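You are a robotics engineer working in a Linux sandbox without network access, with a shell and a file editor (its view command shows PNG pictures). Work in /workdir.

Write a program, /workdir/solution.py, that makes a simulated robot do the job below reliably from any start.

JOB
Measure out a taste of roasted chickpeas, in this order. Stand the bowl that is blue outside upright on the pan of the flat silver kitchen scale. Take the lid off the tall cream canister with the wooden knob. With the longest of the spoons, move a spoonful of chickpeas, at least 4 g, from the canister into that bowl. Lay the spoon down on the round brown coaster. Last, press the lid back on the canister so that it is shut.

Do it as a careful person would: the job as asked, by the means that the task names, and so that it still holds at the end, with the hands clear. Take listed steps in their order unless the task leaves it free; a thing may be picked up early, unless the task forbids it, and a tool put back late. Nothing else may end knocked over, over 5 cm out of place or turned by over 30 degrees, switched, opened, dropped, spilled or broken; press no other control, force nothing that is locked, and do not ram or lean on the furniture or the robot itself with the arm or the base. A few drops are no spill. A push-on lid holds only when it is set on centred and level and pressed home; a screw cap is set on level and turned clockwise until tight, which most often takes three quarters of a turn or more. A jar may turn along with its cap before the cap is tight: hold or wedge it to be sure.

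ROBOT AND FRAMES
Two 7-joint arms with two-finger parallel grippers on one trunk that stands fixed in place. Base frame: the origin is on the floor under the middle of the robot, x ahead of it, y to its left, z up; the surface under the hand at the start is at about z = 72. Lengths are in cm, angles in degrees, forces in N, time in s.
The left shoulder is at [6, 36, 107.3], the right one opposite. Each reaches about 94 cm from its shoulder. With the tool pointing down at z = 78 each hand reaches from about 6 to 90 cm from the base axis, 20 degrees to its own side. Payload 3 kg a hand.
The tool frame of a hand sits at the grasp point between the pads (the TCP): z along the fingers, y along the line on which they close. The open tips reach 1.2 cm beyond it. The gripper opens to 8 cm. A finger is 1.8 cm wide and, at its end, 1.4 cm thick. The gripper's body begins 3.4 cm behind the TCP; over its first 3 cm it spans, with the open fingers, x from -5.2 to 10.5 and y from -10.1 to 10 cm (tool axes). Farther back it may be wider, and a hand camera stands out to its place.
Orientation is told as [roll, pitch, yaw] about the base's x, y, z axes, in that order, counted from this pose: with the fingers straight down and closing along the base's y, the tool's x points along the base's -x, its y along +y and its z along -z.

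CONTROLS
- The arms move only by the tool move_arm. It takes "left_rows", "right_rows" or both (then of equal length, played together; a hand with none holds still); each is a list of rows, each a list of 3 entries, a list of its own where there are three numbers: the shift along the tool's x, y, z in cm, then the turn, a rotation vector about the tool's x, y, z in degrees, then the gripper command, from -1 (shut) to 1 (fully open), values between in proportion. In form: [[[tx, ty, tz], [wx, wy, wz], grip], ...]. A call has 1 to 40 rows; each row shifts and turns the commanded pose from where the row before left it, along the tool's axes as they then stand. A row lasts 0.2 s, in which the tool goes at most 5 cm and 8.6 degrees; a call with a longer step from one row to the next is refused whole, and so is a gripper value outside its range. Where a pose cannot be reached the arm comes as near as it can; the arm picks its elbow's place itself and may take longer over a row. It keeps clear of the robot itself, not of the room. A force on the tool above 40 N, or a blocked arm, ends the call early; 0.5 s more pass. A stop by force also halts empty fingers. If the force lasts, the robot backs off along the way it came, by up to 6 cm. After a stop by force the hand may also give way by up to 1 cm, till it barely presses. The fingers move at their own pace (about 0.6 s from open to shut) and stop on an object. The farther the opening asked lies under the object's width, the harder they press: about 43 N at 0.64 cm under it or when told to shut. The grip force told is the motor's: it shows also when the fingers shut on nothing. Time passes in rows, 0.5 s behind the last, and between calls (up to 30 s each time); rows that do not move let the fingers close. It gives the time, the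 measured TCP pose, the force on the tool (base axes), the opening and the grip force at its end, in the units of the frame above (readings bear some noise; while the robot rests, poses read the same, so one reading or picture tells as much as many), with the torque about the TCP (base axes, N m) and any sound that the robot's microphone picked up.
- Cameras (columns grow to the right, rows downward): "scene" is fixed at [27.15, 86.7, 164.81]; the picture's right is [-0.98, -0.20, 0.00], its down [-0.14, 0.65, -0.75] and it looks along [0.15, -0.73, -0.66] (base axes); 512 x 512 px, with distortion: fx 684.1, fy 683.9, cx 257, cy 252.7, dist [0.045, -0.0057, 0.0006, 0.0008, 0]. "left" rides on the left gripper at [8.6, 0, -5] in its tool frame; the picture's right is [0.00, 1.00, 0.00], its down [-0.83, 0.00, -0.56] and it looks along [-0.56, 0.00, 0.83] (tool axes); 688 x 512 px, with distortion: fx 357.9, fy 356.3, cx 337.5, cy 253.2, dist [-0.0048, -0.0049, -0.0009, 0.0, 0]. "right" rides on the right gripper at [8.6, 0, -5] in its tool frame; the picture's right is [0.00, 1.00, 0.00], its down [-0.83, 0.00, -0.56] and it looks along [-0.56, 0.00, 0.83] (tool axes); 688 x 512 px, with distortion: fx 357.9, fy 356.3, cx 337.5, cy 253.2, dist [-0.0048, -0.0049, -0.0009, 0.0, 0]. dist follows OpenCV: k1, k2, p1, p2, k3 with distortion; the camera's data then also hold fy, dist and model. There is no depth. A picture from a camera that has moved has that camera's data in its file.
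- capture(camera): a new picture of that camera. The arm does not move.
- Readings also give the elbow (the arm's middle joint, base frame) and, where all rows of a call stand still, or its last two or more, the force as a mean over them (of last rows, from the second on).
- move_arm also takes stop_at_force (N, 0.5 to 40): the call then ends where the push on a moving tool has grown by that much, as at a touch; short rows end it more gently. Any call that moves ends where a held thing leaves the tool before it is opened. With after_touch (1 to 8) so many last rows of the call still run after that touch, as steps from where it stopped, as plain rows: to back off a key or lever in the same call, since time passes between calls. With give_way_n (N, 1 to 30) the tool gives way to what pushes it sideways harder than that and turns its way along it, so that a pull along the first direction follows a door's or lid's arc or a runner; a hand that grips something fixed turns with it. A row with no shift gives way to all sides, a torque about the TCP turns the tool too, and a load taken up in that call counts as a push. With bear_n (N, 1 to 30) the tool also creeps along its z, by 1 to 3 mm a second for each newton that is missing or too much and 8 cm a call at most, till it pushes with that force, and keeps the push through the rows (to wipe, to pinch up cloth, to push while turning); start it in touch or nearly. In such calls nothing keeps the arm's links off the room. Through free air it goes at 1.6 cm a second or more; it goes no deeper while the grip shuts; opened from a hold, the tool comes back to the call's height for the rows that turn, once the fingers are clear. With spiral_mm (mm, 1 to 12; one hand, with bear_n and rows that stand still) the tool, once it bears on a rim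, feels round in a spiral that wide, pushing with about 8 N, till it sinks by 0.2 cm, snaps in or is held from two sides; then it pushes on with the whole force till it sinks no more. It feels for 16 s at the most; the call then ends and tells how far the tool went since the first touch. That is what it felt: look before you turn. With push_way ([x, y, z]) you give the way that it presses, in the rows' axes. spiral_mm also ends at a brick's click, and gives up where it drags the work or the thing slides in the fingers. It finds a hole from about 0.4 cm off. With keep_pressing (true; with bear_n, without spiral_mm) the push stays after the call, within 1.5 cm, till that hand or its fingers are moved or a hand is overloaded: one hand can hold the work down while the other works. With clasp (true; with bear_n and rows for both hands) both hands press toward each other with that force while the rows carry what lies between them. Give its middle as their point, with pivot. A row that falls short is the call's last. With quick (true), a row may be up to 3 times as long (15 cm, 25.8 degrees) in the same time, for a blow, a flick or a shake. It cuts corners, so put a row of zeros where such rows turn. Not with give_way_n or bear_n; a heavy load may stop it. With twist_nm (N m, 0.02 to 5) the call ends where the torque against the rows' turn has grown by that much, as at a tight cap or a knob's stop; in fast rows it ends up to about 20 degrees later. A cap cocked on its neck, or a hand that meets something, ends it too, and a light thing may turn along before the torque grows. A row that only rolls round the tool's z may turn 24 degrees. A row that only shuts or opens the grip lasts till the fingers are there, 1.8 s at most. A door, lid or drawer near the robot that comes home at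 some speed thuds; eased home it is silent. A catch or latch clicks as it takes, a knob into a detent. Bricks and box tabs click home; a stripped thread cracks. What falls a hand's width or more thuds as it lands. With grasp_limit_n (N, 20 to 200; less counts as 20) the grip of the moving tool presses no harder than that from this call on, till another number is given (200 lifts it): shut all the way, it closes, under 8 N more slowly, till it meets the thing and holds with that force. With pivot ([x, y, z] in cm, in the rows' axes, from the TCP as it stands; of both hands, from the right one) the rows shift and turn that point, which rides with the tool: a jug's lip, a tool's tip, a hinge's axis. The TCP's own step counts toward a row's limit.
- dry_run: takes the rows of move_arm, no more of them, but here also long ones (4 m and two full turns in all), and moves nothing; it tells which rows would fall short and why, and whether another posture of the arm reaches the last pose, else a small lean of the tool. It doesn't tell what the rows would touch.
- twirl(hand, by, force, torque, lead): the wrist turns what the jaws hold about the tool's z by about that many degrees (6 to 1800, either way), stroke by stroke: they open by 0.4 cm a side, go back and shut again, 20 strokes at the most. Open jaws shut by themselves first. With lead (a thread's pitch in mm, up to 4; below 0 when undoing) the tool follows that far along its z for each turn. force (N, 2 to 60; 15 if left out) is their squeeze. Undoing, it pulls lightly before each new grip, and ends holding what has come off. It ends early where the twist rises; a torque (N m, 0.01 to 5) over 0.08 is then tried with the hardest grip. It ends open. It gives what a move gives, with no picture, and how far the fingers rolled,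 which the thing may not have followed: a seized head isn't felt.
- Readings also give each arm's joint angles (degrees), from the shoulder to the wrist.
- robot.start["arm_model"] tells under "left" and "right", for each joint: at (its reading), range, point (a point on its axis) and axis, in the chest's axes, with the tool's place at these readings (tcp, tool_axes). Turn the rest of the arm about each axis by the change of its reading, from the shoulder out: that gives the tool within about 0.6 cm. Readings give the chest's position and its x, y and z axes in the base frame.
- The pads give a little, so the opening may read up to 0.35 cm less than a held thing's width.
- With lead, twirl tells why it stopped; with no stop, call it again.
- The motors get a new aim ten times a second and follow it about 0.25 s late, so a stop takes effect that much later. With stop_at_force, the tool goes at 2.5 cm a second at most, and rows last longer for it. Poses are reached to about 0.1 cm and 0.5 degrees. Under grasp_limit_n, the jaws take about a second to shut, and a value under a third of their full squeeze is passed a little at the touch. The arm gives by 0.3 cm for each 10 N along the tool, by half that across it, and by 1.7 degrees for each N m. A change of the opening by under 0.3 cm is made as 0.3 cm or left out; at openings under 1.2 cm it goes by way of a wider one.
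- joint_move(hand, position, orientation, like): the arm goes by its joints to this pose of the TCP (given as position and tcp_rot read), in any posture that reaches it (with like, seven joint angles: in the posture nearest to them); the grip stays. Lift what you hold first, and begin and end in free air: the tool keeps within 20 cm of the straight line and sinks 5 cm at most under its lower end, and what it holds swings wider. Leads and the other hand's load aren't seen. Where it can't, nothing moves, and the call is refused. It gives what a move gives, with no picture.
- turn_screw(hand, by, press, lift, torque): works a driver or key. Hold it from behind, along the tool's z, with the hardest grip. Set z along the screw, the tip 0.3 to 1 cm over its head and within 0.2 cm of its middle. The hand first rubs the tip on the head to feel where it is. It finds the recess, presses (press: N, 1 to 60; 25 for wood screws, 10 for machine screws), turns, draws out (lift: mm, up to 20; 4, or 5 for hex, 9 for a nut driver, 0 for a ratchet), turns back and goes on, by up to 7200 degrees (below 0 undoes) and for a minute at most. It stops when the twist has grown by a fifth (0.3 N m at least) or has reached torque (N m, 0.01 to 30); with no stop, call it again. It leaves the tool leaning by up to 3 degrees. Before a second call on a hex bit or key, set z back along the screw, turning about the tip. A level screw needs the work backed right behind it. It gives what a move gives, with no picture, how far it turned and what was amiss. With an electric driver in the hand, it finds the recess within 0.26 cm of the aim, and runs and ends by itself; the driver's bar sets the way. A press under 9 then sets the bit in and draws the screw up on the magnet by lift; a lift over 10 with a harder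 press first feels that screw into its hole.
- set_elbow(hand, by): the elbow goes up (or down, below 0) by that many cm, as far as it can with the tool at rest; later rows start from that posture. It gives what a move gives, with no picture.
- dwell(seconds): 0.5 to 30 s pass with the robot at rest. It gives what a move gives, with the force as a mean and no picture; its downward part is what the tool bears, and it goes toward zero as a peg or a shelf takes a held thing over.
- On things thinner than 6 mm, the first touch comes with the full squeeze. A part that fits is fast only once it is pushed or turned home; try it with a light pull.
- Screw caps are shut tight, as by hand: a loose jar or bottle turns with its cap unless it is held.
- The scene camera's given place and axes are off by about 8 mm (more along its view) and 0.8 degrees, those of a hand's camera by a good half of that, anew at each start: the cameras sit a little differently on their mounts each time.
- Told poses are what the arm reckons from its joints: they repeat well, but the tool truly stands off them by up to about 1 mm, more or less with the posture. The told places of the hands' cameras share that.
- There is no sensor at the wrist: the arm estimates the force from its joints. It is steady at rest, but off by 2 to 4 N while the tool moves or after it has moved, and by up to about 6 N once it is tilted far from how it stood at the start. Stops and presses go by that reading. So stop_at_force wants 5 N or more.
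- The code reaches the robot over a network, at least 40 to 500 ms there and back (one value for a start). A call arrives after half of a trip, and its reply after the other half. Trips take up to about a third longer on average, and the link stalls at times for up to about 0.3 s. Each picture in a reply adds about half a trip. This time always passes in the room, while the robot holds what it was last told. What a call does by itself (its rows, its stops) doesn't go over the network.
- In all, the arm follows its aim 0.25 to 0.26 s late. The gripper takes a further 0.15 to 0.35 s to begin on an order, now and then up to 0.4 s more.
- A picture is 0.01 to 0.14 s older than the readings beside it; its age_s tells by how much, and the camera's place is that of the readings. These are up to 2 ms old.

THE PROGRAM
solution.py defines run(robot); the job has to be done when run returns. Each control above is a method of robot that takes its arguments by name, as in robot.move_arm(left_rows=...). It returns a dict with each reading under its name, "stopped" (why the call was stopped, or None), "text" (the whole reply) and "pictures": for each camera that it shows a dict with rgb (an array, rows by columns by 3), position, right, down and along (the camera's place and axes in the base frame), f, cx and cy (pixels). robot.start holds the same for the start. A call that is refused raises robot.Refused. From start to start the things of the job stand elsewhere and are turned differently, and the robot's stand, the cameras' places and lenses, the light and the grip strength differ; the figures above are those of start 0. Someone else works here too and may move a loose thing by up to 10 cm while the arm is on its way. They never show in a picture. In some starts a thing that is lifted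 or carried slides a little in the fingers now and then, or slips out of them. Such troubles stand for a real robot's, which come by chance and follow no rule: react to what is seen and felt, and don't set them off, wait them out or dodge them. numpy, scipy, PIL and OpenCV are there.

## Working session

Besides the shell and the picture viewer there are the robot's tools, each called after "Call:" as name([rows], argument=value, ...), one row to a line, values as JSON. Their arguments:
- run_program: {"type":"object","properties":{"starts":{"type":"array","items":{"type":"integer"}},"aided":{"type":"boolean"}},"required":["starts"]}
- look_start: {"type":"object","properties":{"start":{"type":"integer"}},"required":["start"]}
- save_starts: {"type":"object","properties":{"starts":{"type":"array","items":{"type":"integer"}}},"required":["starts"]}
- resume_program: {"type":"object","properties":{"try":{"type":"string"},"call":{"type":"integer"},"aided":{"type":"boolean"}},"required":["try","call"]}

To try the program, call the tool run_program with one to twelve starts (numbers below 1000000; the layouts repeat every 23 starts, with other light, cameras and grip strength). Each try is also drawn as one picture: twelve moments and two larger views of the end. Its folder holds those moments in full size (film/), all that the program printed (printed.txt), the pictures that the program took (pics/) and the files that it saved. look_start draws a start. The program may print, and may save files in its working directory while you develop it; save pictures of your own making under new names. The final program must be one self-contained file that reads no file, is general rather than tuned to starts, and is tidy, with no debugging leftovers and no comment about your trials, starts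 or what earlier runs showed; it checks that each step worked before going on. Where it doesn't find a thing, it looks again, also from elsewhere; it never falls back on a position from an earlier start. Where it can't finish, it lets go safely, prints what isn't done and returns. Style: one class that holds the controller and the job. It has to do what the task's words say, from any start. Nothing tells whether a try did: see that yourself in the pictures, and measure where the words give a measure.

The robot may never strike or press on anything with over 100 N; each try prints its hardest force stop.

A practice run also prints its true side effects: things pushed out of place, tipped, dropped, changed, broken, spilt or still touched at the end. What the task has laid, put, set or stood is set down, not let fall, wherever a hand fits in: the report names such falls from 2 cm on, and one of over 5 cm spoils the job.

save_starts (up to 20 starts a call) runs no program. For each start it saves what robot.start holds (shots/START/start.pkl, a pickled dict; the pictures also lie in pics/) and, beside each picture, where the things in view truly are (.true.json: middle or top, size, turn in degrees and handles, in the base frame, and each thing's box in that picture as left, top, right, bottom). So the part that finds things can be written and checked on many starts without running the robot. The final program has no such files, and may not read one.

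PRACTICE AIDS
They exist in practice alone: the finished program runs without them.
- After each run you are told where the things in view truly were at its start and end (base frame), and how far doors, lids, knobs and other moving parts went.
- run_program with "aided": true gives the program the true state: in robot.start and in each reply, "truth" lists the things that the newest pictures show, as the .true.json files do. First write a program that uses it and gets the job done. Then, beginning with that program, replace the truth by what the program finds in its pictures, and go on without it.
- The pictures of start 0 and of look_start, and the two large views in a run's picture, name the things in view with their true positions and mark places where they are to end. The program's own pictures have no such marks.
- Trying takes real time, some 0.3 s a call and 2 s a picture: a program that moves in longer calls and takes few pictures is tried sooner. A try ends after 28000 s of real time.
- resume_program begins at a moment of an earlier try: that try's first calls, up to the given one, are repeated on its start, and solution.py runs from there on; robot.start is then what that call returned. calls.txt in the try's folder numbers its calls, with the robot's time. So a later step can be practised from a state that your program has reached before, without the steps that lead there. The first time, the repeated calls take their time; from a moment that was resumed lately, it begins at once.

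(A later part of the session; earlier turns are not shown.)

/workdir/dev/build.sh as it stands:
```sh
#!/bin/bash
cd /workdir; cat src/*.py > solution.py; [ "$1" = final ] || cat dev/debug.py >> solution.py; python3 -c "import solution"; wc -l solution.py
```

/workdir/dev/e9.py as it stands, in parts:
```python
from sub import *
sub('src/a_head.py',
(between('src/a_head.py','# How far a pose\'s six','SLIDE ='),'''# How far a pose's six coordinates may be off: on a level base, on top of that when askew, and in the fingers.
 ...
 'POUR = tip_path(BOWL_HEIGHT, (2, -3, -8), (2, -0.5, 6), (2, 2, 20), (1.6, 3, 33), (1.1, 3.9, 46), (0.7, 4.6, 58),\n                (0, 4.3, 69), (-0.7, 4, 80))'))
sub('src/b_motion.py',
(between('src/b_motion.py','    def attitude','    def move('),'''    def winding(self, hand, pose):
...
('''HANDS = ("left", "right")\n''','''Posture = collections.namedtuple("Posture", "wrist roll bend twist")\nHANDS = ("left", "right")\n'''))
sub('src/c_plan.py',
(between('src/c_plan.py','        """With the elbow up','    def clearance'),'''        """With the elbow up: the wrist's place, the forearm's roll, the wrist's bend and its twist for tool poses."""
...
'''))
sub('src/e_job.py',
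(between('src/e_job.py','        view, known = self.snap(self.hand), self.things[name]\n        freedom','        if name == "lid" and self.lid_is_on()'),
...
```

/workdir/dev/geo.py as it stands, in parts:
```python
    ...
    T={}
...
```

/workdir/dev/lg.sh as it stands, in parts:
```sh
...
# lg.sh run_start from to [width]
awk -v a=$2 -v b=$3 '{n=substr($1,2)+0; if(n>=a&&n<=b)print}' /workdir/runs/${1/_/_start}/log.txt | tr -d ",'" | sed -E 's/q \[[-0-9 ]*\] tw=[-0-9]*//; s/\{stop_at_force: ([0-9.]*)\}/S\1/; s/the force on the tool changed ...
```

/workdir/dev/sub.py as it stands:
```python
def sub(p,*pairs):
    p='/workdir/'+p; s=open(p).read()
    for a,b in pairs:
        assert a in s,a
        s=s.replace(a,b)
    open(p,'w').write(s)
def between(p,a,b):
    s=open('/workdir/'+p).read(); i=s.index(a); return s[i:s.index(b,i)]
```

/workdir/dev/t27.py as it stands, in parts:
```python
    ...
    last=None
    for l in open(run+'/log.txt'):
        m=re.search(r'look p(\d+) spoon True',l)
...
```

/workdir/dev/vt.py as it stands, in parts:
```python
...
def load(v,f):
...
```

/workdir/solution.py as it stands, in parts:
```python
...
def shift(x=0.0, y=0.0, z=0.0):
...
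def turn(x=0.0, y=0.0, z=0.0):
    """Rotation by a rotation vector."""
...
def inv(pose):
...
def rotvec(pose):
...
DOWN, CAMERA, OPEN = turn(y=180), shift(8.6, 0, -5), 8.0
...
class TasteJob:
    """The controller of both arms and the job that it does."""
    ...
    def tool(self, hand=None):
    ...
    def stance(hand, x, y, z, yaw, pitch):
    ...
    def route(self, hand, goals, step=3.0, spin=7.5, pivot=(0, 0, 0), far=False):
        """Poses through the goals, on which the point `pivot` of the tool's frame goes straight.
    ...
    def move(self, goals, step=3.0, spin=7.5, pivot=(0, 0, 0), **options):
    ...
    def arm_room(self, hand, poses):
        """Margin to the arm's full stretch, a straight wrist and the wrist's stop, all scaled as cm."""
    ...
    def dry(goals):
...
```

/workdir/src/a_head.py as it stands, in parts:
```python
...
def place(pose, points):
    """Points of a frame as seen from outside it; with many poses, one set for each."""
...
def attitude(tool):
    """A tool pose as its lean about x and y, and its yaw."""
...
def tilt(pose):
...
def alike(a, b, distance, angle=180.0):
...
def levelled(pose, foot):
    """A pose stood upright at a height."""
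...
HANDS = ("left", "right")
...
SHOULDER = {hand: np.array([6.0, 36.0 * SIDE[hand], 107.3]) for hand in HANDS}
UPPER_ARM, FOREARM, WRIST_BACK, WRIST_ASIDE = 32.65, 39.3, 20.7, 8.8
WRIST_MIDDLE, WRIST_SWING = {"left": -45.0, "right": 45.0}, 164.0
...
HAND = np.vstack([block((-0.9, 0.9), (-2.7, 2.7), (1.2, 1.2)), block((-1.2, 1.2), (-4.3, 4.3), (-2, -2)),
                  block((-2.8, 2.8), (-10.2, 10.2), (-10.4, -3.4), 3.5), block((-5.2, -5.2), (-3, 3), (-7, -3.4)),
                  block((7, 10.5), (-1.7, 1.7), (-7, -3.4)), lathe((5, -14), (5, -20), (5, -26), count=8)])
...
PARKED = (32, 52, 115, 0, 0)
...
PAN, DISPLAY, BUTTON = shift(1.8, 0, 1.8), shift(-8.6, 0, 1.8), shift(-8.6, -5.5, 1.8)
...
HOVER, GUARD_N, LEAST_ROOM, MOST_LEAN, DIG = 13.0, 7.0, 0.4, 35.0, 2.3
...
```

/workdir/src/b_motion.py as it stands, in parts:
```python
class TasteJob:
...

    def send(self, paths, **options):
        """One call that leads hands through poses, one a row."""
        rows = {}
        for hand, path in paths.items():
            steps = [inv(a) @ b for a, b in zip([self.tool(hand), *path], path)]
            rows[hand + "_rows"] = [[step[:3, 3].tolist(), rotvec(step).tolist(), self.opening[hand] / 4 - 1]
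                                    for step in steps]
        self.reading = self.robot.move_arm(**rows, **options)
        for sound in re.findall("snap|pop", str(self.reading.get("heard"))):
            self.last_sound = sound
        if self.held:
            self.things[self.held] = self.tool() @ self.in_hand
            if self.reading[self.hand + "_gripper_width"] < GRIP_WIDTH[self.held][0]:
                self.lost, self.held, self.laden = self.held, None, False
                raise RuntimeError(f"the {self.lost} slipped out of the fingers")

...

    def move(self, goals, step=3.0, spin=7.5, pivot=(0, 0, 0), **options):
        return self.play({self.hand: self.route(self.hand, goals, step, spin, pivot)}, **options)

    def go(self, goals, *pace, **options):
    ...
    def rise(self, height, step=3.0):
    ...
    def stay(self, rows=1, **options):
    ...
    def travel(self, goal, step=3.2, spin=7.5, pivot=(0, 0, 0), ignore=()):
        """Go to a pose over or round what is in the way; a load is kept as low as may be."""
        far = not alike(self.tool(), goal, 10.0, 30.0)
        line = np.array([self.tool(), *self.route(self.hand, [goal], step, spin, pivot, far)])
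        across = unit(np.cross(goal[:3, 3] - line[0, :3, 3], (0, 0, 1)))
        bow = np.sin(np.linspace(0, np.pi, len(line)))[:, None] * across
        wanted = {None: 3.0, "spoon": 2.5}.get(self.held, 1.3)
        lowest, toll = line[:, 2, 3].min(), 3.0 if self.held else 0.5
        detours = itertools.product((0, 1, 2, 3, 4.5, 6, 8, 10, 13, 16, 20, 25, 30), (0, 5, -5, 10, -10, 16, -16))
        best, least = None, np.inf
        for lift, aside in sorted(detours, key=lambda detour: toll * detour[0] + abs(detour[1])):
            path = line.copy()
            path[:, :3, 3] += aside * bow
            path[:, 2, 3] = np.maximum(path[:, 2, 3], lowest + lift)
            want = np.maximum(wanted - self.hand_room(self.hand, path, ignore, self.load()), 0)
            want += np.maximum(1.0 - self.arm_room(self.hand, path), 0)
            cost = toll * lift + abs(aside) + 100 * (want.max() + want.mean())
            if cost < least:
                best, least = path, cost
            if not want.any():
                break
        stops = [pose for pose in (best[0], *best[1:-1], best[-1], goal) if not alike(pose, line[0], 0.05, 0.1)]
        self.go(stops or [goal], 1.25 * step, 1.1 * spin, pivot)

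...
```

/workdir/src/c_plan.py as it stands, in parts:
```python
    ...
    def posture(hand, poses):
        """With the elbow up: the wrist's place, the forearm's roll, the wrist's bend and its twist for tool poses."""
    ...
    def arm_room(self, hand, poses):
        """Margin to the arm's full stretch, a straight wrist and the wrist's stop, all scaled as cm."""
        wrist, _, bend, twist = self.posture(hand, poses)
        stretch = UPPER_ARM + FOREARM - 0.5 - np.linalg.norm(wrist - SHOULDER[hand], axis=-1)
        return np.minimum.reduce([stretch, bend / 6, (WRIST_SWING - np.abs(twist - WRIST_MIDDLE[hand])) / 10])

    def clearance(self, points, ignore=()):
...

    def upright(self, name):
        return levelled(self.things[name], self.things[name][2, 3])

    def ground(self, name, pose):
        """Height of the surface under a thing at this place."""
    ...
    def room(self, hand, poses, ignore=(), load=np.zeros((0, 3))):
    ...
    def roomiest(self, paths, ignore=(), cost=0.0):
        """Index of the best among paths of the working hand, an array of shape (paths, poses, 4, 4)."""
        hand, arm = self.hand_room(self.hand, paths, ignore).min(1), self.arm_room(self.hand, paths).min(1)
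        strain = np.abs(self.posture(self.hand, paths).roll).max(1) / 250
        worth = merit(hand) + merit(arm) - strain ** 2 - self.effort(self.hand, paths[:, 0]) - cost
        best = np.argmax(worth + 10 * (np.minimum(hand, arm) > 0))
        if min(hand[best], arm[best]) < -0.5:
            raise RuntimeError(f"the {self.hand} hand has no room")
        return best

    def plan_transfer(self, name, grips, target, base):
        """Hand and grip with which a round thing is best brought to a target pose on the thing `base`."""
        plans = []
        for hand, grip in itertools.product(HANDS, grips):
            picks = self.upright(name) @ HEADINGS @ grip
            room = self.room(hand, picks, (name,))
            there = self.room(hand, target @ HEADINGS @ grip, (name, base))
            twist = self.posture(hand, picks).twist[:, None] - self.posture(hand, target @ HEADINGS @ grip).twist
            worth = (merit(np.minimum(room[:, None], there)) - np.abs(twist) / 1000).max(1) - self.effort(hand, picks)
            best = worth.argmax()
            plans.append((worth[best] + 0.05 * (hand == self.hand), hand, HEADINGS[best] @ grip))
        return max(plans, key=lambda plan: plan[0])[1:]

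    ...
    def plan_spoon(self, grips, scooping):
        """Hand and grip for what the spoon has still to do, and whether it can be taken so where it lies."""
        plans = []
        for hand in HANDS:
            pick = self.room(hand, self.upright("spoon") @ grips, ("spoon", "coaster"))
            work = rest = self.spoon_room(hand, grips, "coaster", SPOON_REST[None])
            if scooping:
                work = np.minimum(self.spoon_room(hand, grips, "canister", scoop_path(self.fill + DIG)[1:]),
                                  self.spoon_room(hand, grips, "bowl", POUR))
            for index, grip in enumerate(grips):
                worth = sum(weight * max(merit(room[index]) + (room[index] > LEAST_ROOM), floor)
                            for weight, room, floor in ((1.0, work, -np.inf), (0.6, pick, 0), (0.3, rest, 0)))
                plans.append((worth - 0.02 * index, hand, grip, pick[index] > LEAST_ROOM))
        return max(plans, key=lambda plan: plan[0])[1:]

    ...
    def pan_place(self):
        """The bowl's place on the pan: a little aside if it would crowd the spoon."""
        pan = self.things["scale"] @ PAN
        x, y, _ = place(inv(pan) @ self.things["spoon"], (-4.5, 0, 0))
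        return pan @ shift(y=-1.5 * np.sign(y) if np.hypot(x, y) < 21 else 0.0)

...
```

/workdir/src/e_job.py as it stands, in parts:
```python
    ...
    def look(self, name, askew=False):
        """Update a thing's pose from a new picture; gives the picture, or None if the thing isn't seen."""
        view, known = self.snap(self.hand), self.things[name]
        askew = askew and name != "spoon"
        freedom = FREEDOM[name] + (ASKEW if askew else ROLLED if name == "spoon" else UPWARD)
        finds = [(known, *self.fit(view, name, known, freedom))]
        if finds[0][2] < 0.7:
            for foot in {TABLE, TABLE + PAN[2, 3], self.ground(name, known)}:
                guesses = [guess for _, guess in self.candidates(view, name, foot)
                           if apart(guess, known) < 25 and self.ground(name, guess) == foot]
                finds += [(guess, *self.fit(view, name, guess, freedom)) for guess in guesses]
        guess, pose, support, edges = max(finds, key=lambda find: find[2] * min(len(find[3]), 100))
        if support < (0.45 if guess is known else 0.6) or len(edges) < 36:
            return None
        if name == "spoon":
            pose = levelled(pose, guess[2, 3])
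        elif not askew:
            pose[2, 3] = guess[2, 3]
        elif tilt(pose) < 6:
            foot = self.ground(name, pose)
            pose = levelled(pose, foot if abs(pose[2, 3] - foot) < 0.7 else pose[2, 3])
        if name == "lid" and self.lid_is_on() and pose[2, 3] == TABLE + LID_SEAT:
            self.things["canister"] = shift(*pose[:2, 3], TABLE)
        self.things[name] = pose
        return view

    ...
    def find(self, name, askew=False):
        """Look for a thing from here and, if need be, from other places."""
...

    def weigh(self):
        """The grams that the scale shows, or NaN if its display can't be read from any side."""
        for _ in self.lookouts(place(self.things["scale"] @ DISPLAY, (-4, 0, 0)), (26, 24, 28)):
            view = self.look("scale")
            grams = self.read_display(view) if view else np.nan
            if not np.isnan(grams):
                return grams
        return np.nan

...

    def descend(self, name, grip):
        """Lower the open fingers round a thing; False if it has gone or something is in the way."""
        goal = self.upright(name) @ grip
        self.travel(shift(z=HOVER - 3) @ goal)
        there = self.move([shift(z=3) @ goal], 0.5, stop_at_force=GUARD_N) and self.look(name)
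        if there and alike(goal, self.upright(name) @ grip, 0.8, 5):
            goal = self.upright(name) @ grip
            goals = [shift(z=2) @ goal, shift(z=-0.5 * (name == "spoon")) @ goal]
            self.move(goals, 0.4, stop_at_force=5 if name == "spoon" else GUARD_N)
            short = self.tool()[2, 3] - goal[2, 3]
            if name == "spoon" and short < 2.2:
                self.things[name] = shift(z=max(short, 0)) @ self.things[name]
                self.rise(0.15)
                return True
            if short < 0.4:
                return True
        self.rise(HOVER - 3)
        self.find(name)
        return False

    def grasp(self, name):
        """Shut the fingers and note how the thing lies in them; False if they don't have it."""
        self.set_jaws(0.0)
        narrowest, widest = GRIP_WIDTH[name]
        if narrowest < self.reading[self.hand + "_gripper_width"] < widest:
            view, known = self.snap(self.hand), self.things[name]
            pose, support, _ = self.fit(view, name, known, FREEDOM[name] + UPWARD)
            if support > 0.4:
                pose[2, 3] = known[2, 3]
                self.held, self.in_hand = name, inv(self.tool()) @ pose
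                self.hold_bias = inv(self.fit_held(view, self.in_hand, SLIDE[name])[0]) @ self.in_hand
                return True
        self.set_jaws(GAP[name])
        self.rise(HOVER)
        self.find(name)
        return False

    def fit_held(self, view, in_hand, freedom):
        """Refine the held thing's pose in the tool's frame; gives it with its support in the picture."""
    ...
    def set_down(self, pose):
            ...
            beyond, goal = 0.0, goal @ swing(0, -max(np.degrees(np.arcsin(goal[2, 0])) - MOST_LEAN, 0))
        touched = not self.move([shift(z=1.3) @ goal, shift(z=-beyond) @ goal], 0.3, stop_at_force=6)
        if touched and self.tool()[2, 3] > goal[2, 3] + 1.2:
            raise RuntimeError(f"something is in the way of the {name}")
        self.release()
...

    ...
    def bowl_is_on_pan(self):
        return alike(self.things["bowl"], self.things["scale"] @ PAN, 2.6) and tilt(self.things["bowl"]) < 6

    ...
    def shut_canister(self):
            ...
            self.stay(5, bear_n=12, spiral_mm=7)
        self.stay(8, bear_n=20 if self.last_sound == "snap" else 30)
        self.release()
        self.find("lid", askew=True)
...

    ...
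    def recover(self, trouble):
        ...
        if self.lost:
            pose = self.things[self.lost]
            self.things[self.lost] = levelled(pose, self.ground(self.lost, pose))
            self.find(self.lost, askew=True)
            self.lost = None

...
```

```bash
cd /workdir && grep -H "changed by as much" runs/01[0-2]*/log.txt | grep -v "stop_at_force': 8" | tr -d ",'" | sed -E 's/runs\///; s/_start/_/; s/\/log.txt//; s/q \[[-0-9 ]*\] tw=[-0-9]*//; s/\(.*//; s/\{stop_at_force: ([0-9.]*)\}/S\1/; s/  +/ /g' | awk '{print}' | sort -t S -k2,2 | cut -c1-110 | awk '{ if ($6!="S6" || 1) print }' | head -90
```

```text
010_51:[97 150s] mv r 10 S5 [32.36 2.22 73.46] d=0.43/0.3 F [0.3 -0.4 -0.2] w 2.59 row 10 
012_57:[72 104s] mv l 10 S5 [32.61 11.75 73.47] d=0.44/0.4 F [1.0 0.9 1.0] w 2.57 row 10 
010_51:[84 134s] mv r 10 S5 [32.61 2.46 73.48] d=0.59/0.1 F [0.6 -1.3 0.6] w 2.62 row 10 
011_57:[72 105s] mv l 10 S5 [32.68 11.73 73.46] d=0.43/0.3 F [1.0 0.7 0.8] w 2.58 row 10 
010_51:[69 117s] mv r 10 S5 [33.45 3.18 73.47] d=0.44/0.2 F [0.1 -0.3 0.5] w 2.66 row 10 
011_60:[70 106s] mv l 10 S5 [34.39 -3.59 73.22] d=0.42/0.3 F [0.2 -1.1 -0.9] w 2.57 row 10 
012_61:[71 110s] mv r 10 S5 [35.54 1.19 73.46] d=0.43/0.2 F [-0.8 -0.5 0.9] w 2.65 row 10 
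011_61:[71 111s] mv r 10 S5 [35.58 1.16 73.47] d=0.44/0.3 F [-0.6 -0.6 1.0] w 2.65 row 10 
011_58:[72 107s] mv l 10 S5 [37.58 4.51 73.47] d=0.44/0.3 F [-0.6 -1.3 0.1] w 2.64 row 10 
012_57:[110 180s] mv l 10 S5 [37.69 6.61 73.49] d=0.47/0.5 F [0.9 0.2 0.9] w 2.58 row 10 
012_66:[73 118s] mv r 10 S5 [38.84 -0.29 75.58] d=2.55/0.1 F [1.0 0.5 -0.7] w 2.55 row 5 
011_55:[75 112s] mv r 10 S5 [39.76 -1.49 73.47] d=0.43/0.2 F [1.6 0.4 0.1] w 2.57 row 10 
011_60:[87 131s] mv l 10 S5 [39.81 14.06 73.41] d=0.38/0.1 F [0.7 -0.9 0.2] w 2.57 row 10 
012_60:[128 191s] mv l 10 S5 [39.93 14.21 73.43] d=0.40/0.2 F [0.9 -0.5 1.4] w 2.61 row 10 
011_57:[146 230s] mv l 10 S5 [40.07 6.52 73.47] d=0.44/0.2 F [-0.2 0.2 1.3] w 2.57 row 10 
011_57:[128 207s] mv l 10 S5 [40.08 6.43 73.46] d=0.44/0.2 F [-1.3 1.3 3.0] w 2.64 row 10 
011_56:[89 120s] mv l 10 S5 [40.57 7.16 73.42] d=0.39/0.1 F [1.5 -0.5 1.3] w 2.55 row 10 
012_62:[109 171s] mv l 10 S5 [40.68 -2.31 73.44] d=0.41/0.4 F [-1.8 1.8 0.7] w 2.65 row 10 
011_57:[110 184s] mv l 10 S5 [40.74 6.23 73.48] d=0.45/0.4 F [-1.6 0.1 0.8] w 2.57 row 10 
010_47:[61 111s] mv l 10 S5 [40.82 5.05 73.52] d=0.43/0.2 F [2.2 -1.2 -0.9] w 2.56 row 10 
011_56:[102 136s] mv l 10 S5 [41.34 7.46 73.46] d=0.67/0.5 F [0.9 -1.0 1.4] w 2.6 row 10 
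011_54:[79 125s] mv l 10 S5 [43.4 8.79 73.52] d=0.49/0.3 F [-0.1 -0.8 3.5] w 2.57 row 10 
010_52:[54 105s] mv l 10 S5 [44.67 -3.52 73.55] d=0.52/0.3 F [-0.9 -1.5 -0.6] w 2.55 row 10 
011_59:[76 122s] mv r 10 S5 [45.95 -7.52 73.47] d=0.44/0.2 F [0.1 -0.5 -0.5] w 2.64 row 10 
010_49:[54 118s] mv l 10 S5 [46.2 10.0 73.43] d=0.40/0.3 F [0.3 0.5 1.5] w 2.57 row 10 
012_64:[70 110s] mv r 10 S5 [46.39 -3.91 73.4] d=0.38/0.3 F [-2.6 1.7 2.0] w 2.56 row 10 
012_65:[71 104s] mv l 10 S5 [47.05 -3.53 73.43] d=0.37/0.1 F [-3.0 0.0 0.0] w 2.59 row 10 
010_53:[54 104s] mv l 10 S5 [47.12 5.57 73.42] d=0.39/0.1 F [-0.2 -0.1 -0.1] w 2.63 row 10 
010_46:[102 194s] mv l 10 S5 [47.69 -4.07 73.31] d=0.58/0.1 F [-0.2 0.3 3.9] w 2.6 row 10 
010_48:[54 93s] mv l 10 S5 [47.81 3.09 73.44] d=0.41/0.4 F [1.2 2.1 3.9] w 2.56 row 10 
010_46:[118 218s] mv l 10 S5 [48.37 -6.03 73.59] d=0.55/0.2 F [-1.3 1.0 2.5] w 2.58 row 10 
010_46:[75 141s] mv l 10 S5 [48.45 -8.73 73.32] d=0.52/0.4 F [0.2 1.2 1.3] w 2.63 row 10 
012_63:[72 114s] mv r 10 S5 [52.7 -2.56 73.47] d=0.44/0.2 F [1.6 -0.4 3.0] w 2.64 row 10 
011_60:[41 57s] mv l 12 S6 [35.46 -27.47 79.54] d=1.39/0.1 F [-0.1 -0.9 -0.8] w 1.09 row 10 
010_51:[57 91s] mv l 12 S6 [36.59 24.41 75.93] d=1.49/0.2 F [1.8 2.3 2.9] w 1.99 row 8 
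011_57:[101 169s] mv l 7 S6 [39.43 6.1 74.06] d=0.48/0.1 F [-0.6 -0.3 2.1] w 0.97 row 7 
011_57:[119 194s] mv l 7 S6 [39.68 6.36 73.78] d=0.21/0.3 F [0.7 0.5 2.2] w 0.94 row 7 
011_57:[137 216s] mv l 7 S6 [39.85 6.48 73.65] d=0.68/0.5 F [-1.0 -0.1 1.9] w 0.97 row 7 
011_56:[60 74s] mv l 12 S6 [40.62 -26.05 79.55] d=1.38/0.2 F [1.2 -0.7 -0.6] w 1.06 row 10 
011_58:[43 58s] mv l 12 S6 [40.65 -25.89 79.52] d=1.49/0.2 F [0.2 -0.7 -3.6] w 1.1 row 9 
012_62:[80 119s] mv l 12 S6 [40.67 -27.56 79.59] d=1.46/0.3 F [-2.2 1.4 -3.2] w 0.91 row 9 
011_55:[45 58s] mv l 12 S6 [40.71 -27.34 79.54] d=1.37/0.2 F [1.1 -0.7 -3.6] w 1.06 row 10 
010_51:[39 61s] mv l 12 S6 [41.1 -21.14 79.51] d=1.40/0.4 F [1.9 2.7 -2.7] w 1.05 row 10 
010_46:[54 95s] mv r 12 S6 [41.83 14.9 76.0] d=1.51/0.1 F [-1.1 -1.3 -0.2] w 1.99 row 9 
012_66:[43 62s] mv l 12 S6 [43.85 -27.98 79.65] d=1.53/0.5 F [0.9 -0.1 -0.1] w 0.96 row 9 
010_47:[32 60s] mv l 12 S6 [45.6 -26.08 79.54] d=1.42/0.5 F [3.3 -1.2 -0.5] w 0.93 row 10 
011_61:[41 55s] mv l 12 S6 [45.62 -25.89 79.49] d=1.42/0.4 F [-0.6 -0.4 -3.3] w 0.92 row 10 
012_61:[41 55s] mv l 12 S6 [45.62 -26.0 79.55] d=1.50/0.2 F [0.8 -0.7 -3.4] w 0.94 row 9 
010_53:[25 51s] mv l 12 S6 [45.64 -26.19 79.53] d=1.41/0.2 F [-1.3 0.5 -0.5] w 1.06 row 10 
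010_49:[25 54s] mv l 12 S6 [45.74 -20.99 79.52] d=1.42/0.1 F [0.9 -3.0 -3.0] w 1.06 row 10 
010_46:[109 204s] mv l 8 S6 [48.18 -3.64 73.73] d=0.23/0.4 F [1.4 -0.5 1.5] w 0.78 row 8 
012_64:[41 59s] mv r 12 S6 [48.95 -19.04 79.6] d=1.46/0.2 F [-1.2 0.3 1.4] w 1.09 row 9 
010_48:[25 44s] mv l 12 S6 [49.32 -22.92 79.62] d=2.05/0.3 F [0.4 0.4 -0.4] w 0.92 row 8 
011_54:[43 63s] mv l 12 S6 [50.68 -12.59 79.59] d=1.53/0.2 F [-0.1 -0.5 -1.5] w 1.09 row 9 
010_46:[36 64s] mv r 12 S6 [50.69 -18.71 79.6] d=1.46/0.5 F [0.2 -0.9 -2.4] w 0.95 row 9 
011_59:[64 96s] mv l 12 S6 [50.78 11.43 76.05] d=1.45/0.2 F [-0.3 -0.2 -0.3] w 2.01 row 9 
011_57:[43 57s] mv l 12 S6 [51.93 -12.6 79.63] d=1.48/0.2 F [0.2 0.6 -2.7] w 0.94 row 9 
012_57:[43 57s] mv l 12 S6 [52.13 -12.65 79.59] d=1.48/0.2 F [-0.5 0.8 -1.6] w 0.94 row 10 
011_55:[63 87s] mv l 12 S6 [52.58 7.76 75.91] d=1.50/0.0 F [0.9 -0.2 -1.2] w 1.96 row 9 
012_64:[59 91s] mv r 12 S6 [53.26 11.23 76.06] d=1.48/0.6 F [-0.3 0.1 0.5] w 1.95 row 9 
010_47:[50 92s] mv l 12 S6 [53.27 17.91 76.01] d=1.46/0.3 F [2.2 0.7 1.8] w 1.95 row 9 
010_50:[53 77s] mv r 12 S6 [53.79 -48.78 80.96] d=2.82/0.4 F [-0.4 -1.0 -0.4] w 0.31 row 4 
010_50:[47 72s] mv r 12 S6 [53.79 -48.8 80.99] d=2.85/0.7 F [-1.3 -3.6 -0.9] w 0.31 row 4 
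010_50:[65 86s] mv r 12 S6 [53.82 -48.87 80.93] d=2.79/0.4 F [-1.4 -1.5 0.2] w 0.31 row 4 
010_50:[59 82s] mv r 12 S6 [53.86 -48.84 80.98] d=2.84/0.5 F [-0.1 -1.3 0.9] w 0.31 row 4 
012_60:[100 146s] mv l 13 S6 [54.55 6.63 75.99] d=1.49/0.2 F [1.7 0.1 1.9] w 1.99 row 10 
012_63:[42 56s] mv l 12 S6 [54.7 -20.15 79.59] d=1.45/0.5 F [2.6 -0.4 -3.0] w 0.93 row 9 
011_60:[59 87s] mv l 12 S6 [54.7 6.83 76.13] d=1.45/0.1 F [0.2 -1.1 0.5] w 1.95 row 9 
011_59:[46 64s] mv l 12 S6 [54.76 -21.44 79.51] d=1.41/0.2 F [0.0 1.4 -0.8] w 1.02 row 10 
012_57:[61 86s] mv l 12 S6 [54.97 20.78 75.93] d=1.51/0.2 F [-1.5 -0.2 0.6] w 1.97 row 9 
010_52:[25 50s] mv l 12 S6 [55.49 -15.48 79.63] d=1.44/0.2 F [0.2 -1.1 -2.6] w 1.04 row 10 
012_65:[42 57s] mv l 12 S6 [55.66 -17.35 79.5] d=1.39/0.3 F [0.1 -0.3 -3.6] w 0.95 row 10 
010_50:[68 91s] mv r 12 S6 [56.5 -27.35 79.2] d=2.86/0.3 F [-1.9 -1.7 -0.1] w 0.31 row 4 
010_50:[72 95s] mv r 12 S6 [56.52 -27.31 79.21] d=2.87/0.3 F [-0.8 -0.4 0.1] w 0.31 row 4 
010_50:[80 102s] mv r 12 S6 [56.55 -27.33 79.23] d=2.89/0.4 F [0.1 -2.7 -0.1] w 0.31 row 4 
010_50:[76 98s] mv r 12 S6 [56.57 -27.36 79.19] d=2.85/0.3 F [-1.2 -1.8 -0.6] w 0.31 row 4 
010_50:[84 106s] mv r 12 S6 [56.58 -27.31 79.28] d=2.94/0.2 F [-1.2 -1.4 0.4] w 0.31 row 4 
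012_65:[60 87s] mv l 12 S6 [57.27 15.08 75.96] d=1.52/0.2 F [-2.6 1.5 0.8] w 1.97 row 9 
011_61:[59 84s] mv l 12 S6 [57.55 -0.69 75.94] d=1.46/0.2 F [-1.9 -0.4 -0.8] w 1.97 row 9 
012_61:[59 84s] mv l 12 S6 [57.67 -0.84 75.98] d=1.48/0.3 F [-0.5 -1.6 -1.2] w 1.96 row 10 
011_58:[61 87s] mv l 12 S6 [59.08 17.53 76.15] d=1.46/0.3 F [-0.2 -0.1 -1.0] w 1.94 row 9 
011_56:[78 101s] mv l 12 S6 [60.89 16.75 75.96] d=1.50/0.3 F [-0.3 -0.3 -0.5] w 1.96 row 9 
010_48:[43 72s] mv l 12 S6 [61.6 15.11 76.07] d=1.52/0.1 F [1.6 -0.5 0.0] w 1.94 row 9 
012_62:[98 151s] mv l 12 S6 [62.47 13.78 75.97] d=1.46/0.5 F [-0.2 0.2 -0.7] w 1.95 row 9 
010_53:[43 83s] mv l 12 S6 [63.28 16.15 75.94] d=1.53/0.3 F [-0.1 0.6 -0.3] w 1.93 row 9 
010_52:[43 85s] mv l 12 S6 [64.55 14.31 75.96] d=1.53/0.0 F [-1.8 -2.3 0.7] w 1.95 row 8 
010_49:[43 92s] mv l 12 S6 [66.07 19.67 75.95] d=1.51/0.4 F [-0.5 -0.1 0.4] w 1.96 row 9 
011_57:[61 87s] mv l 12 S6 [67.36 -7.99 75.91] d=1.52/0.1 F [-0.6 0.2 1.6] w 1.98 row 8 
012_66:[61 93s] mv l 12 S6 [67.47 8.89 75.99] d=1.49/0.2 F [-0.7 1.6 1.0] w 1.98 row 9 
011_54:[61 95s] mv l 12 S6 [69.18 -3.02 75.97] d=1.54/0.1 F [-0.5 -0.1 1.8] w 1.97 row 10 
```

```bash
cd /workdir && cat src/*.py > solution.py && cat >> solution.py <<'EOF'

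def run(robot):
    import pickle
    j=TasteJob(robot); j.hand='left'; rng=np.random.default_rng(0); out=[]
    j.opening['left']=4.6
    j.move([j.stance('left',55,5,105,0,0)])
    while len(out)<500:
        near=len(out)%2
        x,y=(rng.uniform(22,50),rng.uniform(-42,-8)) if near else (rng.uniform(22,90),rng.uniform(-40,40))
        pose=shift(x,y,rng.uniform(74,104))@turn(z=rng.uniform(0,360))@turn(y=rng.uniform(-50,50))@DOWN
        if j.arm_room('left',pose)<0.3: continue
        path=j.route('left',[pose],10,25,far=True)
        steps=[inv(a)@b for a,b in zip([j.tool(),*path],path)]
        r=robot.dry_run(left_rows=[[s[:3,3].tolist(),rotvec(s).tolist(),0] for s in steps])
        out.append((pose,path,r['text']))
    pickle.dump(out,open('dry.pkl','wb'))
    print(sum('short' in o[2] for o in out))
EOF
```

```text
(no output)
```

Call:
resume_program(try="012_start60", call=105, aided=true)

```text
start 60: the program ran to its end; ended at 224 s after 501 calls; force stops 0; side effects: none; picture: runs/014_start60/film.png
truly, at the start (base frame, cm): rinsing bowl middle [38.1, 16.4, 75.4], turned -168.0 degrees; kitchen scale pan top [40.8, -21.0, 73.8], turned -90.0 degrees; chickpea canister middle [58.0, -12.5, 78.7], turned 171.0 degrees; spoon middle [35.0, -3.9, 72.9], turned 165.0 degrees; coaster middle [78.3, 6.1, 72.3], turned 158.0 degrees; lid middle [58.0, -12.5, 86.3], turned 171.0 degrees; mug middle [61.4, 38.2, 84.4], turned -114.0 degrees; mug middle [68.3, 37.5, 84.4], turned -128.0 degrees; saucer middle [57.5, -30.5, 72.9], turned -90.0 degrees; teaspoon middle [68.0, -31.0, 72.7], turned 93.0 degrees; tea cup middle [77.2, 38.1, 83.6], turned -97.0 degrees; teaspoon middle [72.0, -31.0, 72.7], turned 86.0 degrees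; milk jug middle [78.0, -40.0, 77.0], turned 60.0 degrees; tea cup middle [84.7, 37.4, 83.6], turned -92.0 degrees; sugar bowl lid middle [85.0, -27.5, 79.6], turned -90.0 degrees; saucer middle [57.5, -47.0, 72.9], turned -90.0 degrees
truly, at the end (base frame, cm): rinsing bowl middle [40.6, -18.6, 77.2], turned 148.0 degrees; kitchen scale pan top [40.8, -21.0, 73.8], turned -90.0 degrees; chickpea canister middle [58.0, -12.5, 78.7], turned 171.0 degrees; spoon middle [35.2, -2.8, 72.9], turned 175.0 degrees; coaster middle [78.3, 6.1, 72.3], turned 158.0 degrees; lid middle [54.6, 6.8, 74.2], turned 171.0 degrees; mug middle [61.4, 38.2, 84.4], turned -114.0 degrees; mug middle [68.3, 37.5, 84.4], turned -128.0 degrees; kitchen scale middle [39.0, -21.0, 72.9], turned -90.0 degrees
27
```

```bash
cd /workdir && dev/build.sh && cd dev && cat > t28.py <<'EOF'
from vt import *
import re
out=pickle.load(open('../runs/014_start60/dry.pkl','rb'))
P=TasteJob.posture
rows=[]
for pose,path,text in out:
    w=P('left',pose); fl=pose[:3,3]-WRIST_BACK*pose[:3,2]; S=SHOULDER['right']
    hand=place(pose,HAND)
    dw,df=np.linalg.norm((w.wrist-S)[:2]),np.linalg.norm((fl-S)[:2]); dh=np.linalg.norm((hand-S)[:,:2],axis=1).min()
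    park=place(TasteJob.stance('right',*PARKED),HAND); dp=np.linalg.norm(park[:,None]-np.vstack([hand,w.wrist]),axis=-1).min()
    bad='short' in text
    why=re.search(r'row \d+: ([^;]*); short by ([\d.]+) cm and ([\d.]+)',text)
    rows.append((bad,dw,df,dh,dp))
    if bad: print(pose[:3,3].round(0),attitude(pose).round(0),f'dw{dw:.0f} df{df:.0f} dh{dh:.0f} dp{dp:.0f} roll{w.roll:.0f} bend{w.bend:.0f} tw{w.twist:.0f}',why.groups() if why else text, len(path), re.search(r'short: row ([\d, ]+)',text).group(1))
R=np.array(rows); ok=R[R[:,0]==0]
print('ok smallest'); 
for k in (1,2,3,4): print(np.sort(ok[:,k])[:12].round(1))
EOF
python3 t28.py
```

```text
1269 solution.py
[ 24. -30.  94.] [   0.   12. -127.] dw18 df16 dh10 dp6 roll10 bend67 tw-46 ('the arm would meet the other arm', '0.9', '2.0') 6 6 
[ 42. -10.  78.] [ -0. -44. -49.] dw45 df45 dh34 dp43 roll173 bend16 tw-185 ('joint 7 at its end (1 is at the shoulder)', '0.4', '3.0') 17 13, 14, 15, 16, 17 
[ 27. -26. 104.] [ -0. -13.   6.] dw24 df19 dh12 dp7 roll15 bend61 tw87 ('the arm would meet the other arm', '0.4', '0.0') 5 5 
[ 23. -27.  83.] [   0.   21. -115.] dw17 df14 dh8 dp13 roll13 bend67 tw-30 ('the arm would meet the other arm', '3.7', '8.0') 6 6 
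[ 23. -21. 100.] [ -0.  43. 126.] dw35 df28 dh13 dp18 roll85 bend10 tw-84 ('the arm would meet the other arm', '0.5', '3.0') 10 10 
[22. 31. 84.] [  -0.   44. -138.] dw65 df58 dh51 dp62 roll74 bend46 tw-25 ('joint 2, 4 at its end (1 is at the shoulder)', '7.7', '23.0') 6 6 
[ 24. -23.  81.] [  -0.   32. -107.] dw17 df15 dh9 dp16 roll15 bend78 tw-22 ('the arm would meet the other arm', '3.3', '7.0') 5 5 
[25. 13. 74.] [ -0. -48.  19.] dw47 df44 dh38 dp55 roll93 bend48 tw-180 ("the arm would meet the robot's body", '2.5', '19.0') 14 14 
[23. 38. 78.] [-0. 23. 83.] dw76 df84 dh68 dp79 roll-71 bend24 tw3 ('joint 4 at its end (1 is at the shoulder)', '1.2', '2.0') 6 5, 6 
[ 25. -41.  90.] [ 0. 14. 89.] dw18 df19 dh9 dp4 roll-5 bend44 tw-198 ('the arm would meet the other arm', '2.3', '11.0') 11 11 
[37. 33. 97.] [  0.  47. 161.] dw67 df75 dh65 dp67 roll-81 bend10 tw90 ('joint 4 at its end (1 is at the shoulder)', '0.4', '2.0') 7 6, 7 
[23. 39. 83.] [  0.   5. 166.] dw69 df77 dh67 dp75 roll-24 bend7 tw113 ('joint 4 at its end (1 is at the shoulder)', '6.8', '22.0') 7 6, 7 
[ 23. -35.  94.] [  -0.    8. -111.] dw16 df16 dh6 dp4 roll4 bend73 tw-31 ('the arm would meet the other arm', '3.9', '8.0') 6 6 
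[24. 38. 91.] [ -0. -18.  29.] dw78 df72 dh64 dp70 roll20 bend58 tw84 ('joint 2, 4 at its end (1 is at the shoulder)', '4.1', '3.0') 5 4, 5 
[37. 12. 83.] [  0. -39.  -1.] dw58 df52 dh44 dp51 roll122 bend27 tw-204 ('joint 7 at its end (1 is at the shoulder)', '1.8', '22.0') 15 14, 15 
[ 23. -32.  77.] [  -0.   -4. -112.] dw20 df19 dh9 dp17 roll-4 bend37 tw-40 ("the arm would meet the robot's body", '0.5', '1.0') 6 6 
[25. 38. 88.] [  0. -33. -54.] dw76 df84 dh69 dp79 roll-50 bend45 tw-118 ('joint 4 at its end (1 is at the shoulder)', '8.3', '11.0') 5 4, 5 
[ 28. -26.  97.] [  -0.   29. -121.] dw18 df17 dh11 dp4 roll20 bend87 tw-39 ('the arm would meet the other arm', '0.9', '3.0') 5 5 
[ 30. -21.  96.] [   0.   41. -119.] dw18 df18 dh11 dp6 roll26 bend93 tw-37 ('the arm would meet the other arm', '1.0', '3.0') 6 6 
[ 24. -40.  82.] [ -0.   3. 159.] dw16 df17 dh12 dp10 roll3 bend56 tw-123 ('the arm would meet the other arm', '5.5', '19.0') 9 9 
[ 27. -23.  80.] [   0.   48. -136.] dw13 df10 dh3 dp22 roll38 bend82 tw-37 ('the arm would meet the other arm', '6.9', '21.0') 6 6 
[ 27. -20.  85.] [  -0.   25. -167.] dw27 df19 dh12 dp21 roll39 bend42 tw-63 ('the arm would meet the other arm', '1.0', '4.0') 7 7 
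[ 31. -39.  92.] [  0.  45. 158.] dw19 df12 dh5 dp12 roll61 bend40 tw-83 ('the arm would meet the other arm', '4.7', '19.0') 9 8, 9 
[ 38. -31.  99.] [   0.   36. -141.] dw21 df23 dh16 dp1 roll33 bend91 tw-64 ('the arm would meet the other arm', '5.2', '19.0') 6 6 
[ 23. -34.  98.] [ 0. 14. 86.] dw21 df19 dh7 dp10 roll-6 bend42 tw-202 ('the arm would meet the other arm', '4.0', '22.0') 11 11 
[ 23. -33. 100.] [   0.  -23. -106.] dw23 df22 dh8 dp11 roll-21 bend35 tw-46 ('the arm would meet the other arm', '3.1', '7.0') 6 6 
[ 28. -26.  86.] [ -0.  43. 178.] dw21 df13 dh7 dp23 roll63 bend48 tw-57 ('the arm would meet the other arm', '2.1', '9.0') 8 7, 8 
ok smallest
[16.  20.9 21.1 21.1 21.1 21.7 21.8 21.8 21.9 22.  22.  22. ]
[15.2 16.7 17.5 18.  18.4 18.8 19.  19.2 19.8 19.8 19.8 20.5]
[ 8.3  8.7  9.3  9.6  9.7 10.  10.7 10.8 11.  11.2 11.6 11.6]
[1.5 1.8 1.8 2.  2.9 3.2 3.2 3.6 3.8 3.9 3.9 4.1]
```

```bash
cd /workdir/dev && cat > t29.py <<'EOF'
from vt import *
import re
out=pickle.load(open('../runs/014_start60/dry.pkl','rb'))
P=TasteJob.posture
R=[]
for pose,path,text in out:
    w=P('left',pose); fl=pose[:3,3]-WRIST_BACK*pose[:3,2]
    d=[min(np.linalg.norm((p-SHOULDER[h])[:2]) for p in (w.wrist,fl)) for h in HANDS]
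    R.append(('short' in text,*d,np.linalg.norm(w.wrist-SHOULDER['left']),pose[0,3]))
R=np.array(R)
for t in (16,18,20,21,22,23,24):
    m=np.minimum(R[:,1],R[:,2])>t
    print(t,'bad passed',int(R[m,0].sum()),'ok excluded',int((1-R[~m,0]).sum()),'of them own',int((1-R[(R[:,1]<=t),0]).sum()))
print(R[(R[:,0]>0)&(R[:,2]>30)].round(0)); print(np.sort(R[R[:,0]==0,1])[:10].round(0),np.sort(R[R[:,0]==0,3])[:10].round(0))
EOF
python3 t29.py
```

```text
16 bad passed 15 ok excluded 1 of them own 0
18 bad passed 11 ok excluded 6 of them own 3
20 bad passed 6 ok excluded 17 of them own 6
21 bad passed 5 ok excluded 20 of them own 7
22 bad passed 4 ok excluded 29 of them own 9
23 bad passed 4 ok excluded 40 of them own 9
24 bad passed 4 ok excluded 52 of them own 9
[[ 1. 44. 45. 51. 42.]
 [ 1. 11. 58. 11. 22.]
 [ 1. 28. 44. 31. 25.]
 [ 1. 16. 76. 18. 23.]
 [ 1. 16. 67. 16. 37.]
 [ 1. 11. 69. 12. 23.]
 [ 1. 10. 72. 10. 24.]
 [ 1. 29. 52. 31. 37.]
 [ 1.  9. 76.  9. 25.]]
[16. 17. 18. 19. 19. 20. 20. 21. 22. 24.] [19. 20. 21. 21. 22. 22. 23. 24. 24. 25.]
```

```bash
cd /workdir && grep -n "upright(" src/*.py | cut -c1-150 && cd dev && python3 - <<'EOF'
from sub import *
import os
os.chdir('/workdir')
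sub('src/b_motion.py',
('''    def send(self, paths, **options):
        """One call that leads hands through poses, one a row."""
        rows = {}
        for hand, path in paths.items():
            steps = [inv(a) @ b for a, b in zip([self.tool(hand), *path], path)]
            rows[hand + "_rows"] = [[step[:3, 3].tolist(), rotvec(step).tolist(), self.opening[hand] / 4 - 1]
                                    for step in steps]
        self.reading = self.robot.move_arm(**rows, **options)
''','''    def rows(self, paths):
        """The arguments of a call that leads hands through poses, one a row."""
        rows = {}
        for hand, path in paths.items():
            steps = [inv(a) @ b for a, b in zip([self.tool(hand), *path], path)]
            rows[hand + "_rows"] = [[step[:3, 3].tolist(), rotvec(step).tolist(), self.opening[hand] / 4 - 1]
                                    for step in steps]
        return rows

    def send(self, paths, **options):
        self.reading = self.robot.move_arm(**self.rows(paths), **options)
'''),
('''    def move(self, goals, step''','''    def is_far(self, goal):
        return not alike(self.tool(), goal, 10.0, 30.0)

    def in_reach(self, path):
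        """Whether the working hand gets to a path and along it, as the robot itself reckons."""
        poses = [*self.route(self.hand, path[:1], 10.0, 25.0, far=self.is_far(path[0])), *path[1:]]
        return "fall short" not in self.robot.dry_run(**self.rows({self.hand: poses}))["text"]

    def move(self, goals, step'''),
('''        far = not alike(self.tool(), goal, 10.0, 30.0)
        line = np.array([self.tool(), *self.route(self.hand, [goal], step, spin, pivot, far)])''',
'''        line = np.array([self.tool(), *self.route(self.hand, [goal], step, spin, pivot, self.is_far(goal))])'''))
sub('src/c_plan.py',
('''        """Margin to the arm's full stretch, a straight wrist and the wrist's stop, all scaled as cm."""
        wrist, _, bend, twist = self.posture(hand, poses)
        stretch = UPPER_ARM + FOREARM - 0.5 - np.linalg.norm(wrist - SHOULDER[hand], axis=-1)
        return np.minimum.reduce([stretch, bend / 6, (WRIST_SWING - np.abs(twist - WRIST_MIDDLE[hand])) / 10])
''','''        """Margin to the shoulders, the arm's full stretch, a straight wrist and the wrist's stop, all scaled as cm."""
        wrist, _, bend, twist = self.posture(hand, poses)
        joints = wrist, poses[..., :3, 3] - WRIST_BACK * poses[..., :3, 2]
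        margins = [np.linalg.norm((joint - shoulder)[..., :2], axis=-1) - SHOULDER_ROOM
                   for joint in joints for shoulder in SHOULDER.values()]
        stretch = UPPER_ARM + FOREARM - 0.5 - np.linalg.norm(wrist - SHOULDER[hand], axis=-1)
        to_stop = WRIST_SWING - np.abs(twist - WRIST_MIDDLE[hand])
        return np.minimum.reduce([*margins, stretch, bend / 6, to_stop / 10])
'''),
('''    def upright(self, name):
        return levelled(self.things[name], self.things[name][2, 3])

''',''),
('''        best = np.argmax(worth + 10 * (np.minimum(hand, arm) > 0))
        if min(hand[best], arm[best]) < -0.5:
            raise RuntimeError(f"the {self.hand} hand has no room")
        return best
''','''        room = np.minimum(hand, arm)
        ranking = [index for index in np.argsort(-worth - 10 * (room > 0)) if room[index] > -0.5]
        if not ranking:
            raise RuntimeError(f"the {self.hand} hand has no room")
        return next((index for index in ranking[:8] if self.in_reach(paths[index])), ranking[0])
'''))
for f in ('src/c_plan.py','src/e_job.py'):
    s=open(f).read().replace('self.upright(name)','self.things[name]').replace('self.upright("spoon")','self.things["spoon"]'); open(f,'w').write(s)
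sub('src/a_head.py',('UPPER_ARM, FOREARM, WRIST_BACK, WRIST_ASIDE = 32.65, 39.3, 20.7, 8.8','UPPER_ARM, FOREARM, WRIST_BACK, WRIST_ASIDE, SHOULDER_ROOM = 32.65, 39.3, 20.7, 8.8, 20.0'))
sub('src/e_job.py',
('''        askew = askew and name != "spoon"''','''        askew = (askew or tilt(known) > 3) and name != "spoon"'''),
('''            goals = [shift(z=2) @ goal, shift(z=-0.5 * (name == "spoon")) @ goal]
            self.move(goals, 0.4, stop_at_force=5 if name == "spoon" else GUARD_N)
            short = self.tool()[2, 3] - goal[2, 3]
''','''            self.go([shift(z=2.5) @ goal], 0.5)
            short = self.lower(goal, 0.5 * (name == "spoon"), 0.4, 5.5 if name == "spoon" else GUARD_N)
'''),
('''    def descend(self, name, grip):''','''    def lower(self, goal, beyond, tolerance, force):
        """Go down to a pose, and a little beyond, till a touch; gives the height over the pose that is left.

        The force reading is noisy, so a touch that comes too early counts only if it comes twice.
        """
        for _ in range(2):
            self.move([shift(z=-beyond) @ goal], 0.25, stop_at_force=force)
            if self.tool()[2, 3] - goal[2, 3] < tolerance:
                break
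        return self.tool()[2, 3] - goal[2, 3]

    def descend(self, name, grip):'''),
('''        self.rise(HOVER)
        self.find(name)
        return False

    def fit_held''','''        self.rise(HOVER)
        self.search(name)
        return False

    def fit_held'''),
('''    def weigh(self):''','''    def search(self, name):
        """Look for a thing that has got away from the fingers, beginning with the surface under it."""
        pose = self.things[name]
        self.things[name] = levelled(pose, self.ground(name, pose))
        self.find(name, askew=True)

    def weigh(self):'''),
('''            pose = self.things[self.lost]
            self.things[self.lost] = levelled(pose, self.ground(self.lost, pose))
            self.find(self.lost, askew=True)
''','''            self.search(self.lost)
'''),
('''        touched = not self.move([shift(z=1.3) @ goal, shift(z=-beyond) @ goal], 0.3, stop_at_force=6)
        if touched and self.tool()[2, 3] > goal[2, 3] + 1.2:
''','''        self.move([shift(z=1.5) @ goal], 0.4, stop_at_force=GUARD_N)
        if self.lower(goal, beyond, 0.5, 6.0) > 1.2:
'''),
('''        return alike(self.things["bowl"], self.things["scale"] @ PAN, 2.6) and tilt(self.things["bowl"]) < 6''',
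'''        bowl = self.things["bowl"]
        return alike(bowl, self.things["scale"] @ PAN, 3.0 if self.spoonfuls else 2.2) and tilt(bowl) < 6'''),
('''        self.stay(8, bear_n=20 if self.last_sound == "snap" else 30)
''','''        if self.last_sound != "snap":
            self.stay(8, bear_n=30)
'''))
EOF
cd /workdir && sed -n '/def lower/,/def grasp/p' src/e_job.py
```

```text
src/c_plan.py:44:    def upright(self, name):
src/c_plan.py:83:            picks = self.upright(name) @ HEADINGS @ grip
src/c_plan.py:101:            pick = self.room(hand, self.upright("spoon") @ grips, ("spoon", "coaster"))
src/c_plan.py:114:        rooms = np.array([self.room(hand, self.upright("spoon") @ CARRY_GRIPS, ("spoon", "coaster")) for hand in HANDS])
src/c_plan.py:122:        poses = [self.upright("spoon") @ grip, rests[self.room(hand, rests, ("spoon", "coaster")).argmax()]]
src/e_job.py:110:            self.travel(shift(z=HOVER) @ self.upright(name) @ grip)
src/e_job.py:118:        goal = self.upright(name) @ grip
src/e_job.py:121:        if there and alike(goal, self.upright(name) @ grip, 0.8, 5):
src/e_job.py:122:            goal = self.upright(name) @ grip
    def lower(self, goal, beyond, tolerance, force):
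        """Go down to a pose, and a little beyond, till a touch; gives the height over the pose that is left.

        The force reading is noisy, so a touch that comes too early counts only if it comes twice.
        """
        for _ in range(2):
            self.move([shift(z=-beyond) @ goal], 0.25, stop_at_force=force)
            if self.tool()[2, 3] - goal[2, 3] < tolerance:
                break
        return self.tool()[2, 3] - goal[2, 3]

    def descend(self, name, grip):
        """Lower the open fingers round a thing; False if it has gone or something is in the way."""
        goal = self.things[name] @ grip
        self.travel(shift(z=HOVER - 3) @ goal)
        there = self.move([shift(z=3) @ goal], 0.5, stop_at_force=GUARD_N) and self.look(name)
        if there and alike(goal, self.things[name] @ grip, 0.8, 5):
            goal = self.things[name] @ grip
            self.go([shift(z=2.5) @ goal], 0.5)
            short = self.lower(goal, 0.5 * (name == "spoon"), 0.4, 5.5 if name == "spoon" else GUARD_N)
            if name == "spoon" and short < 2.2:
                self.things[name] = shift(z=max(short, 0)) @ self.things[name]
                self.rise(0.15)
                return True
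            if short < 0.4:
                return True
        self.rise(HOVER - 3)
        self.find(name)
        return False

    def grasp(self, name):
```

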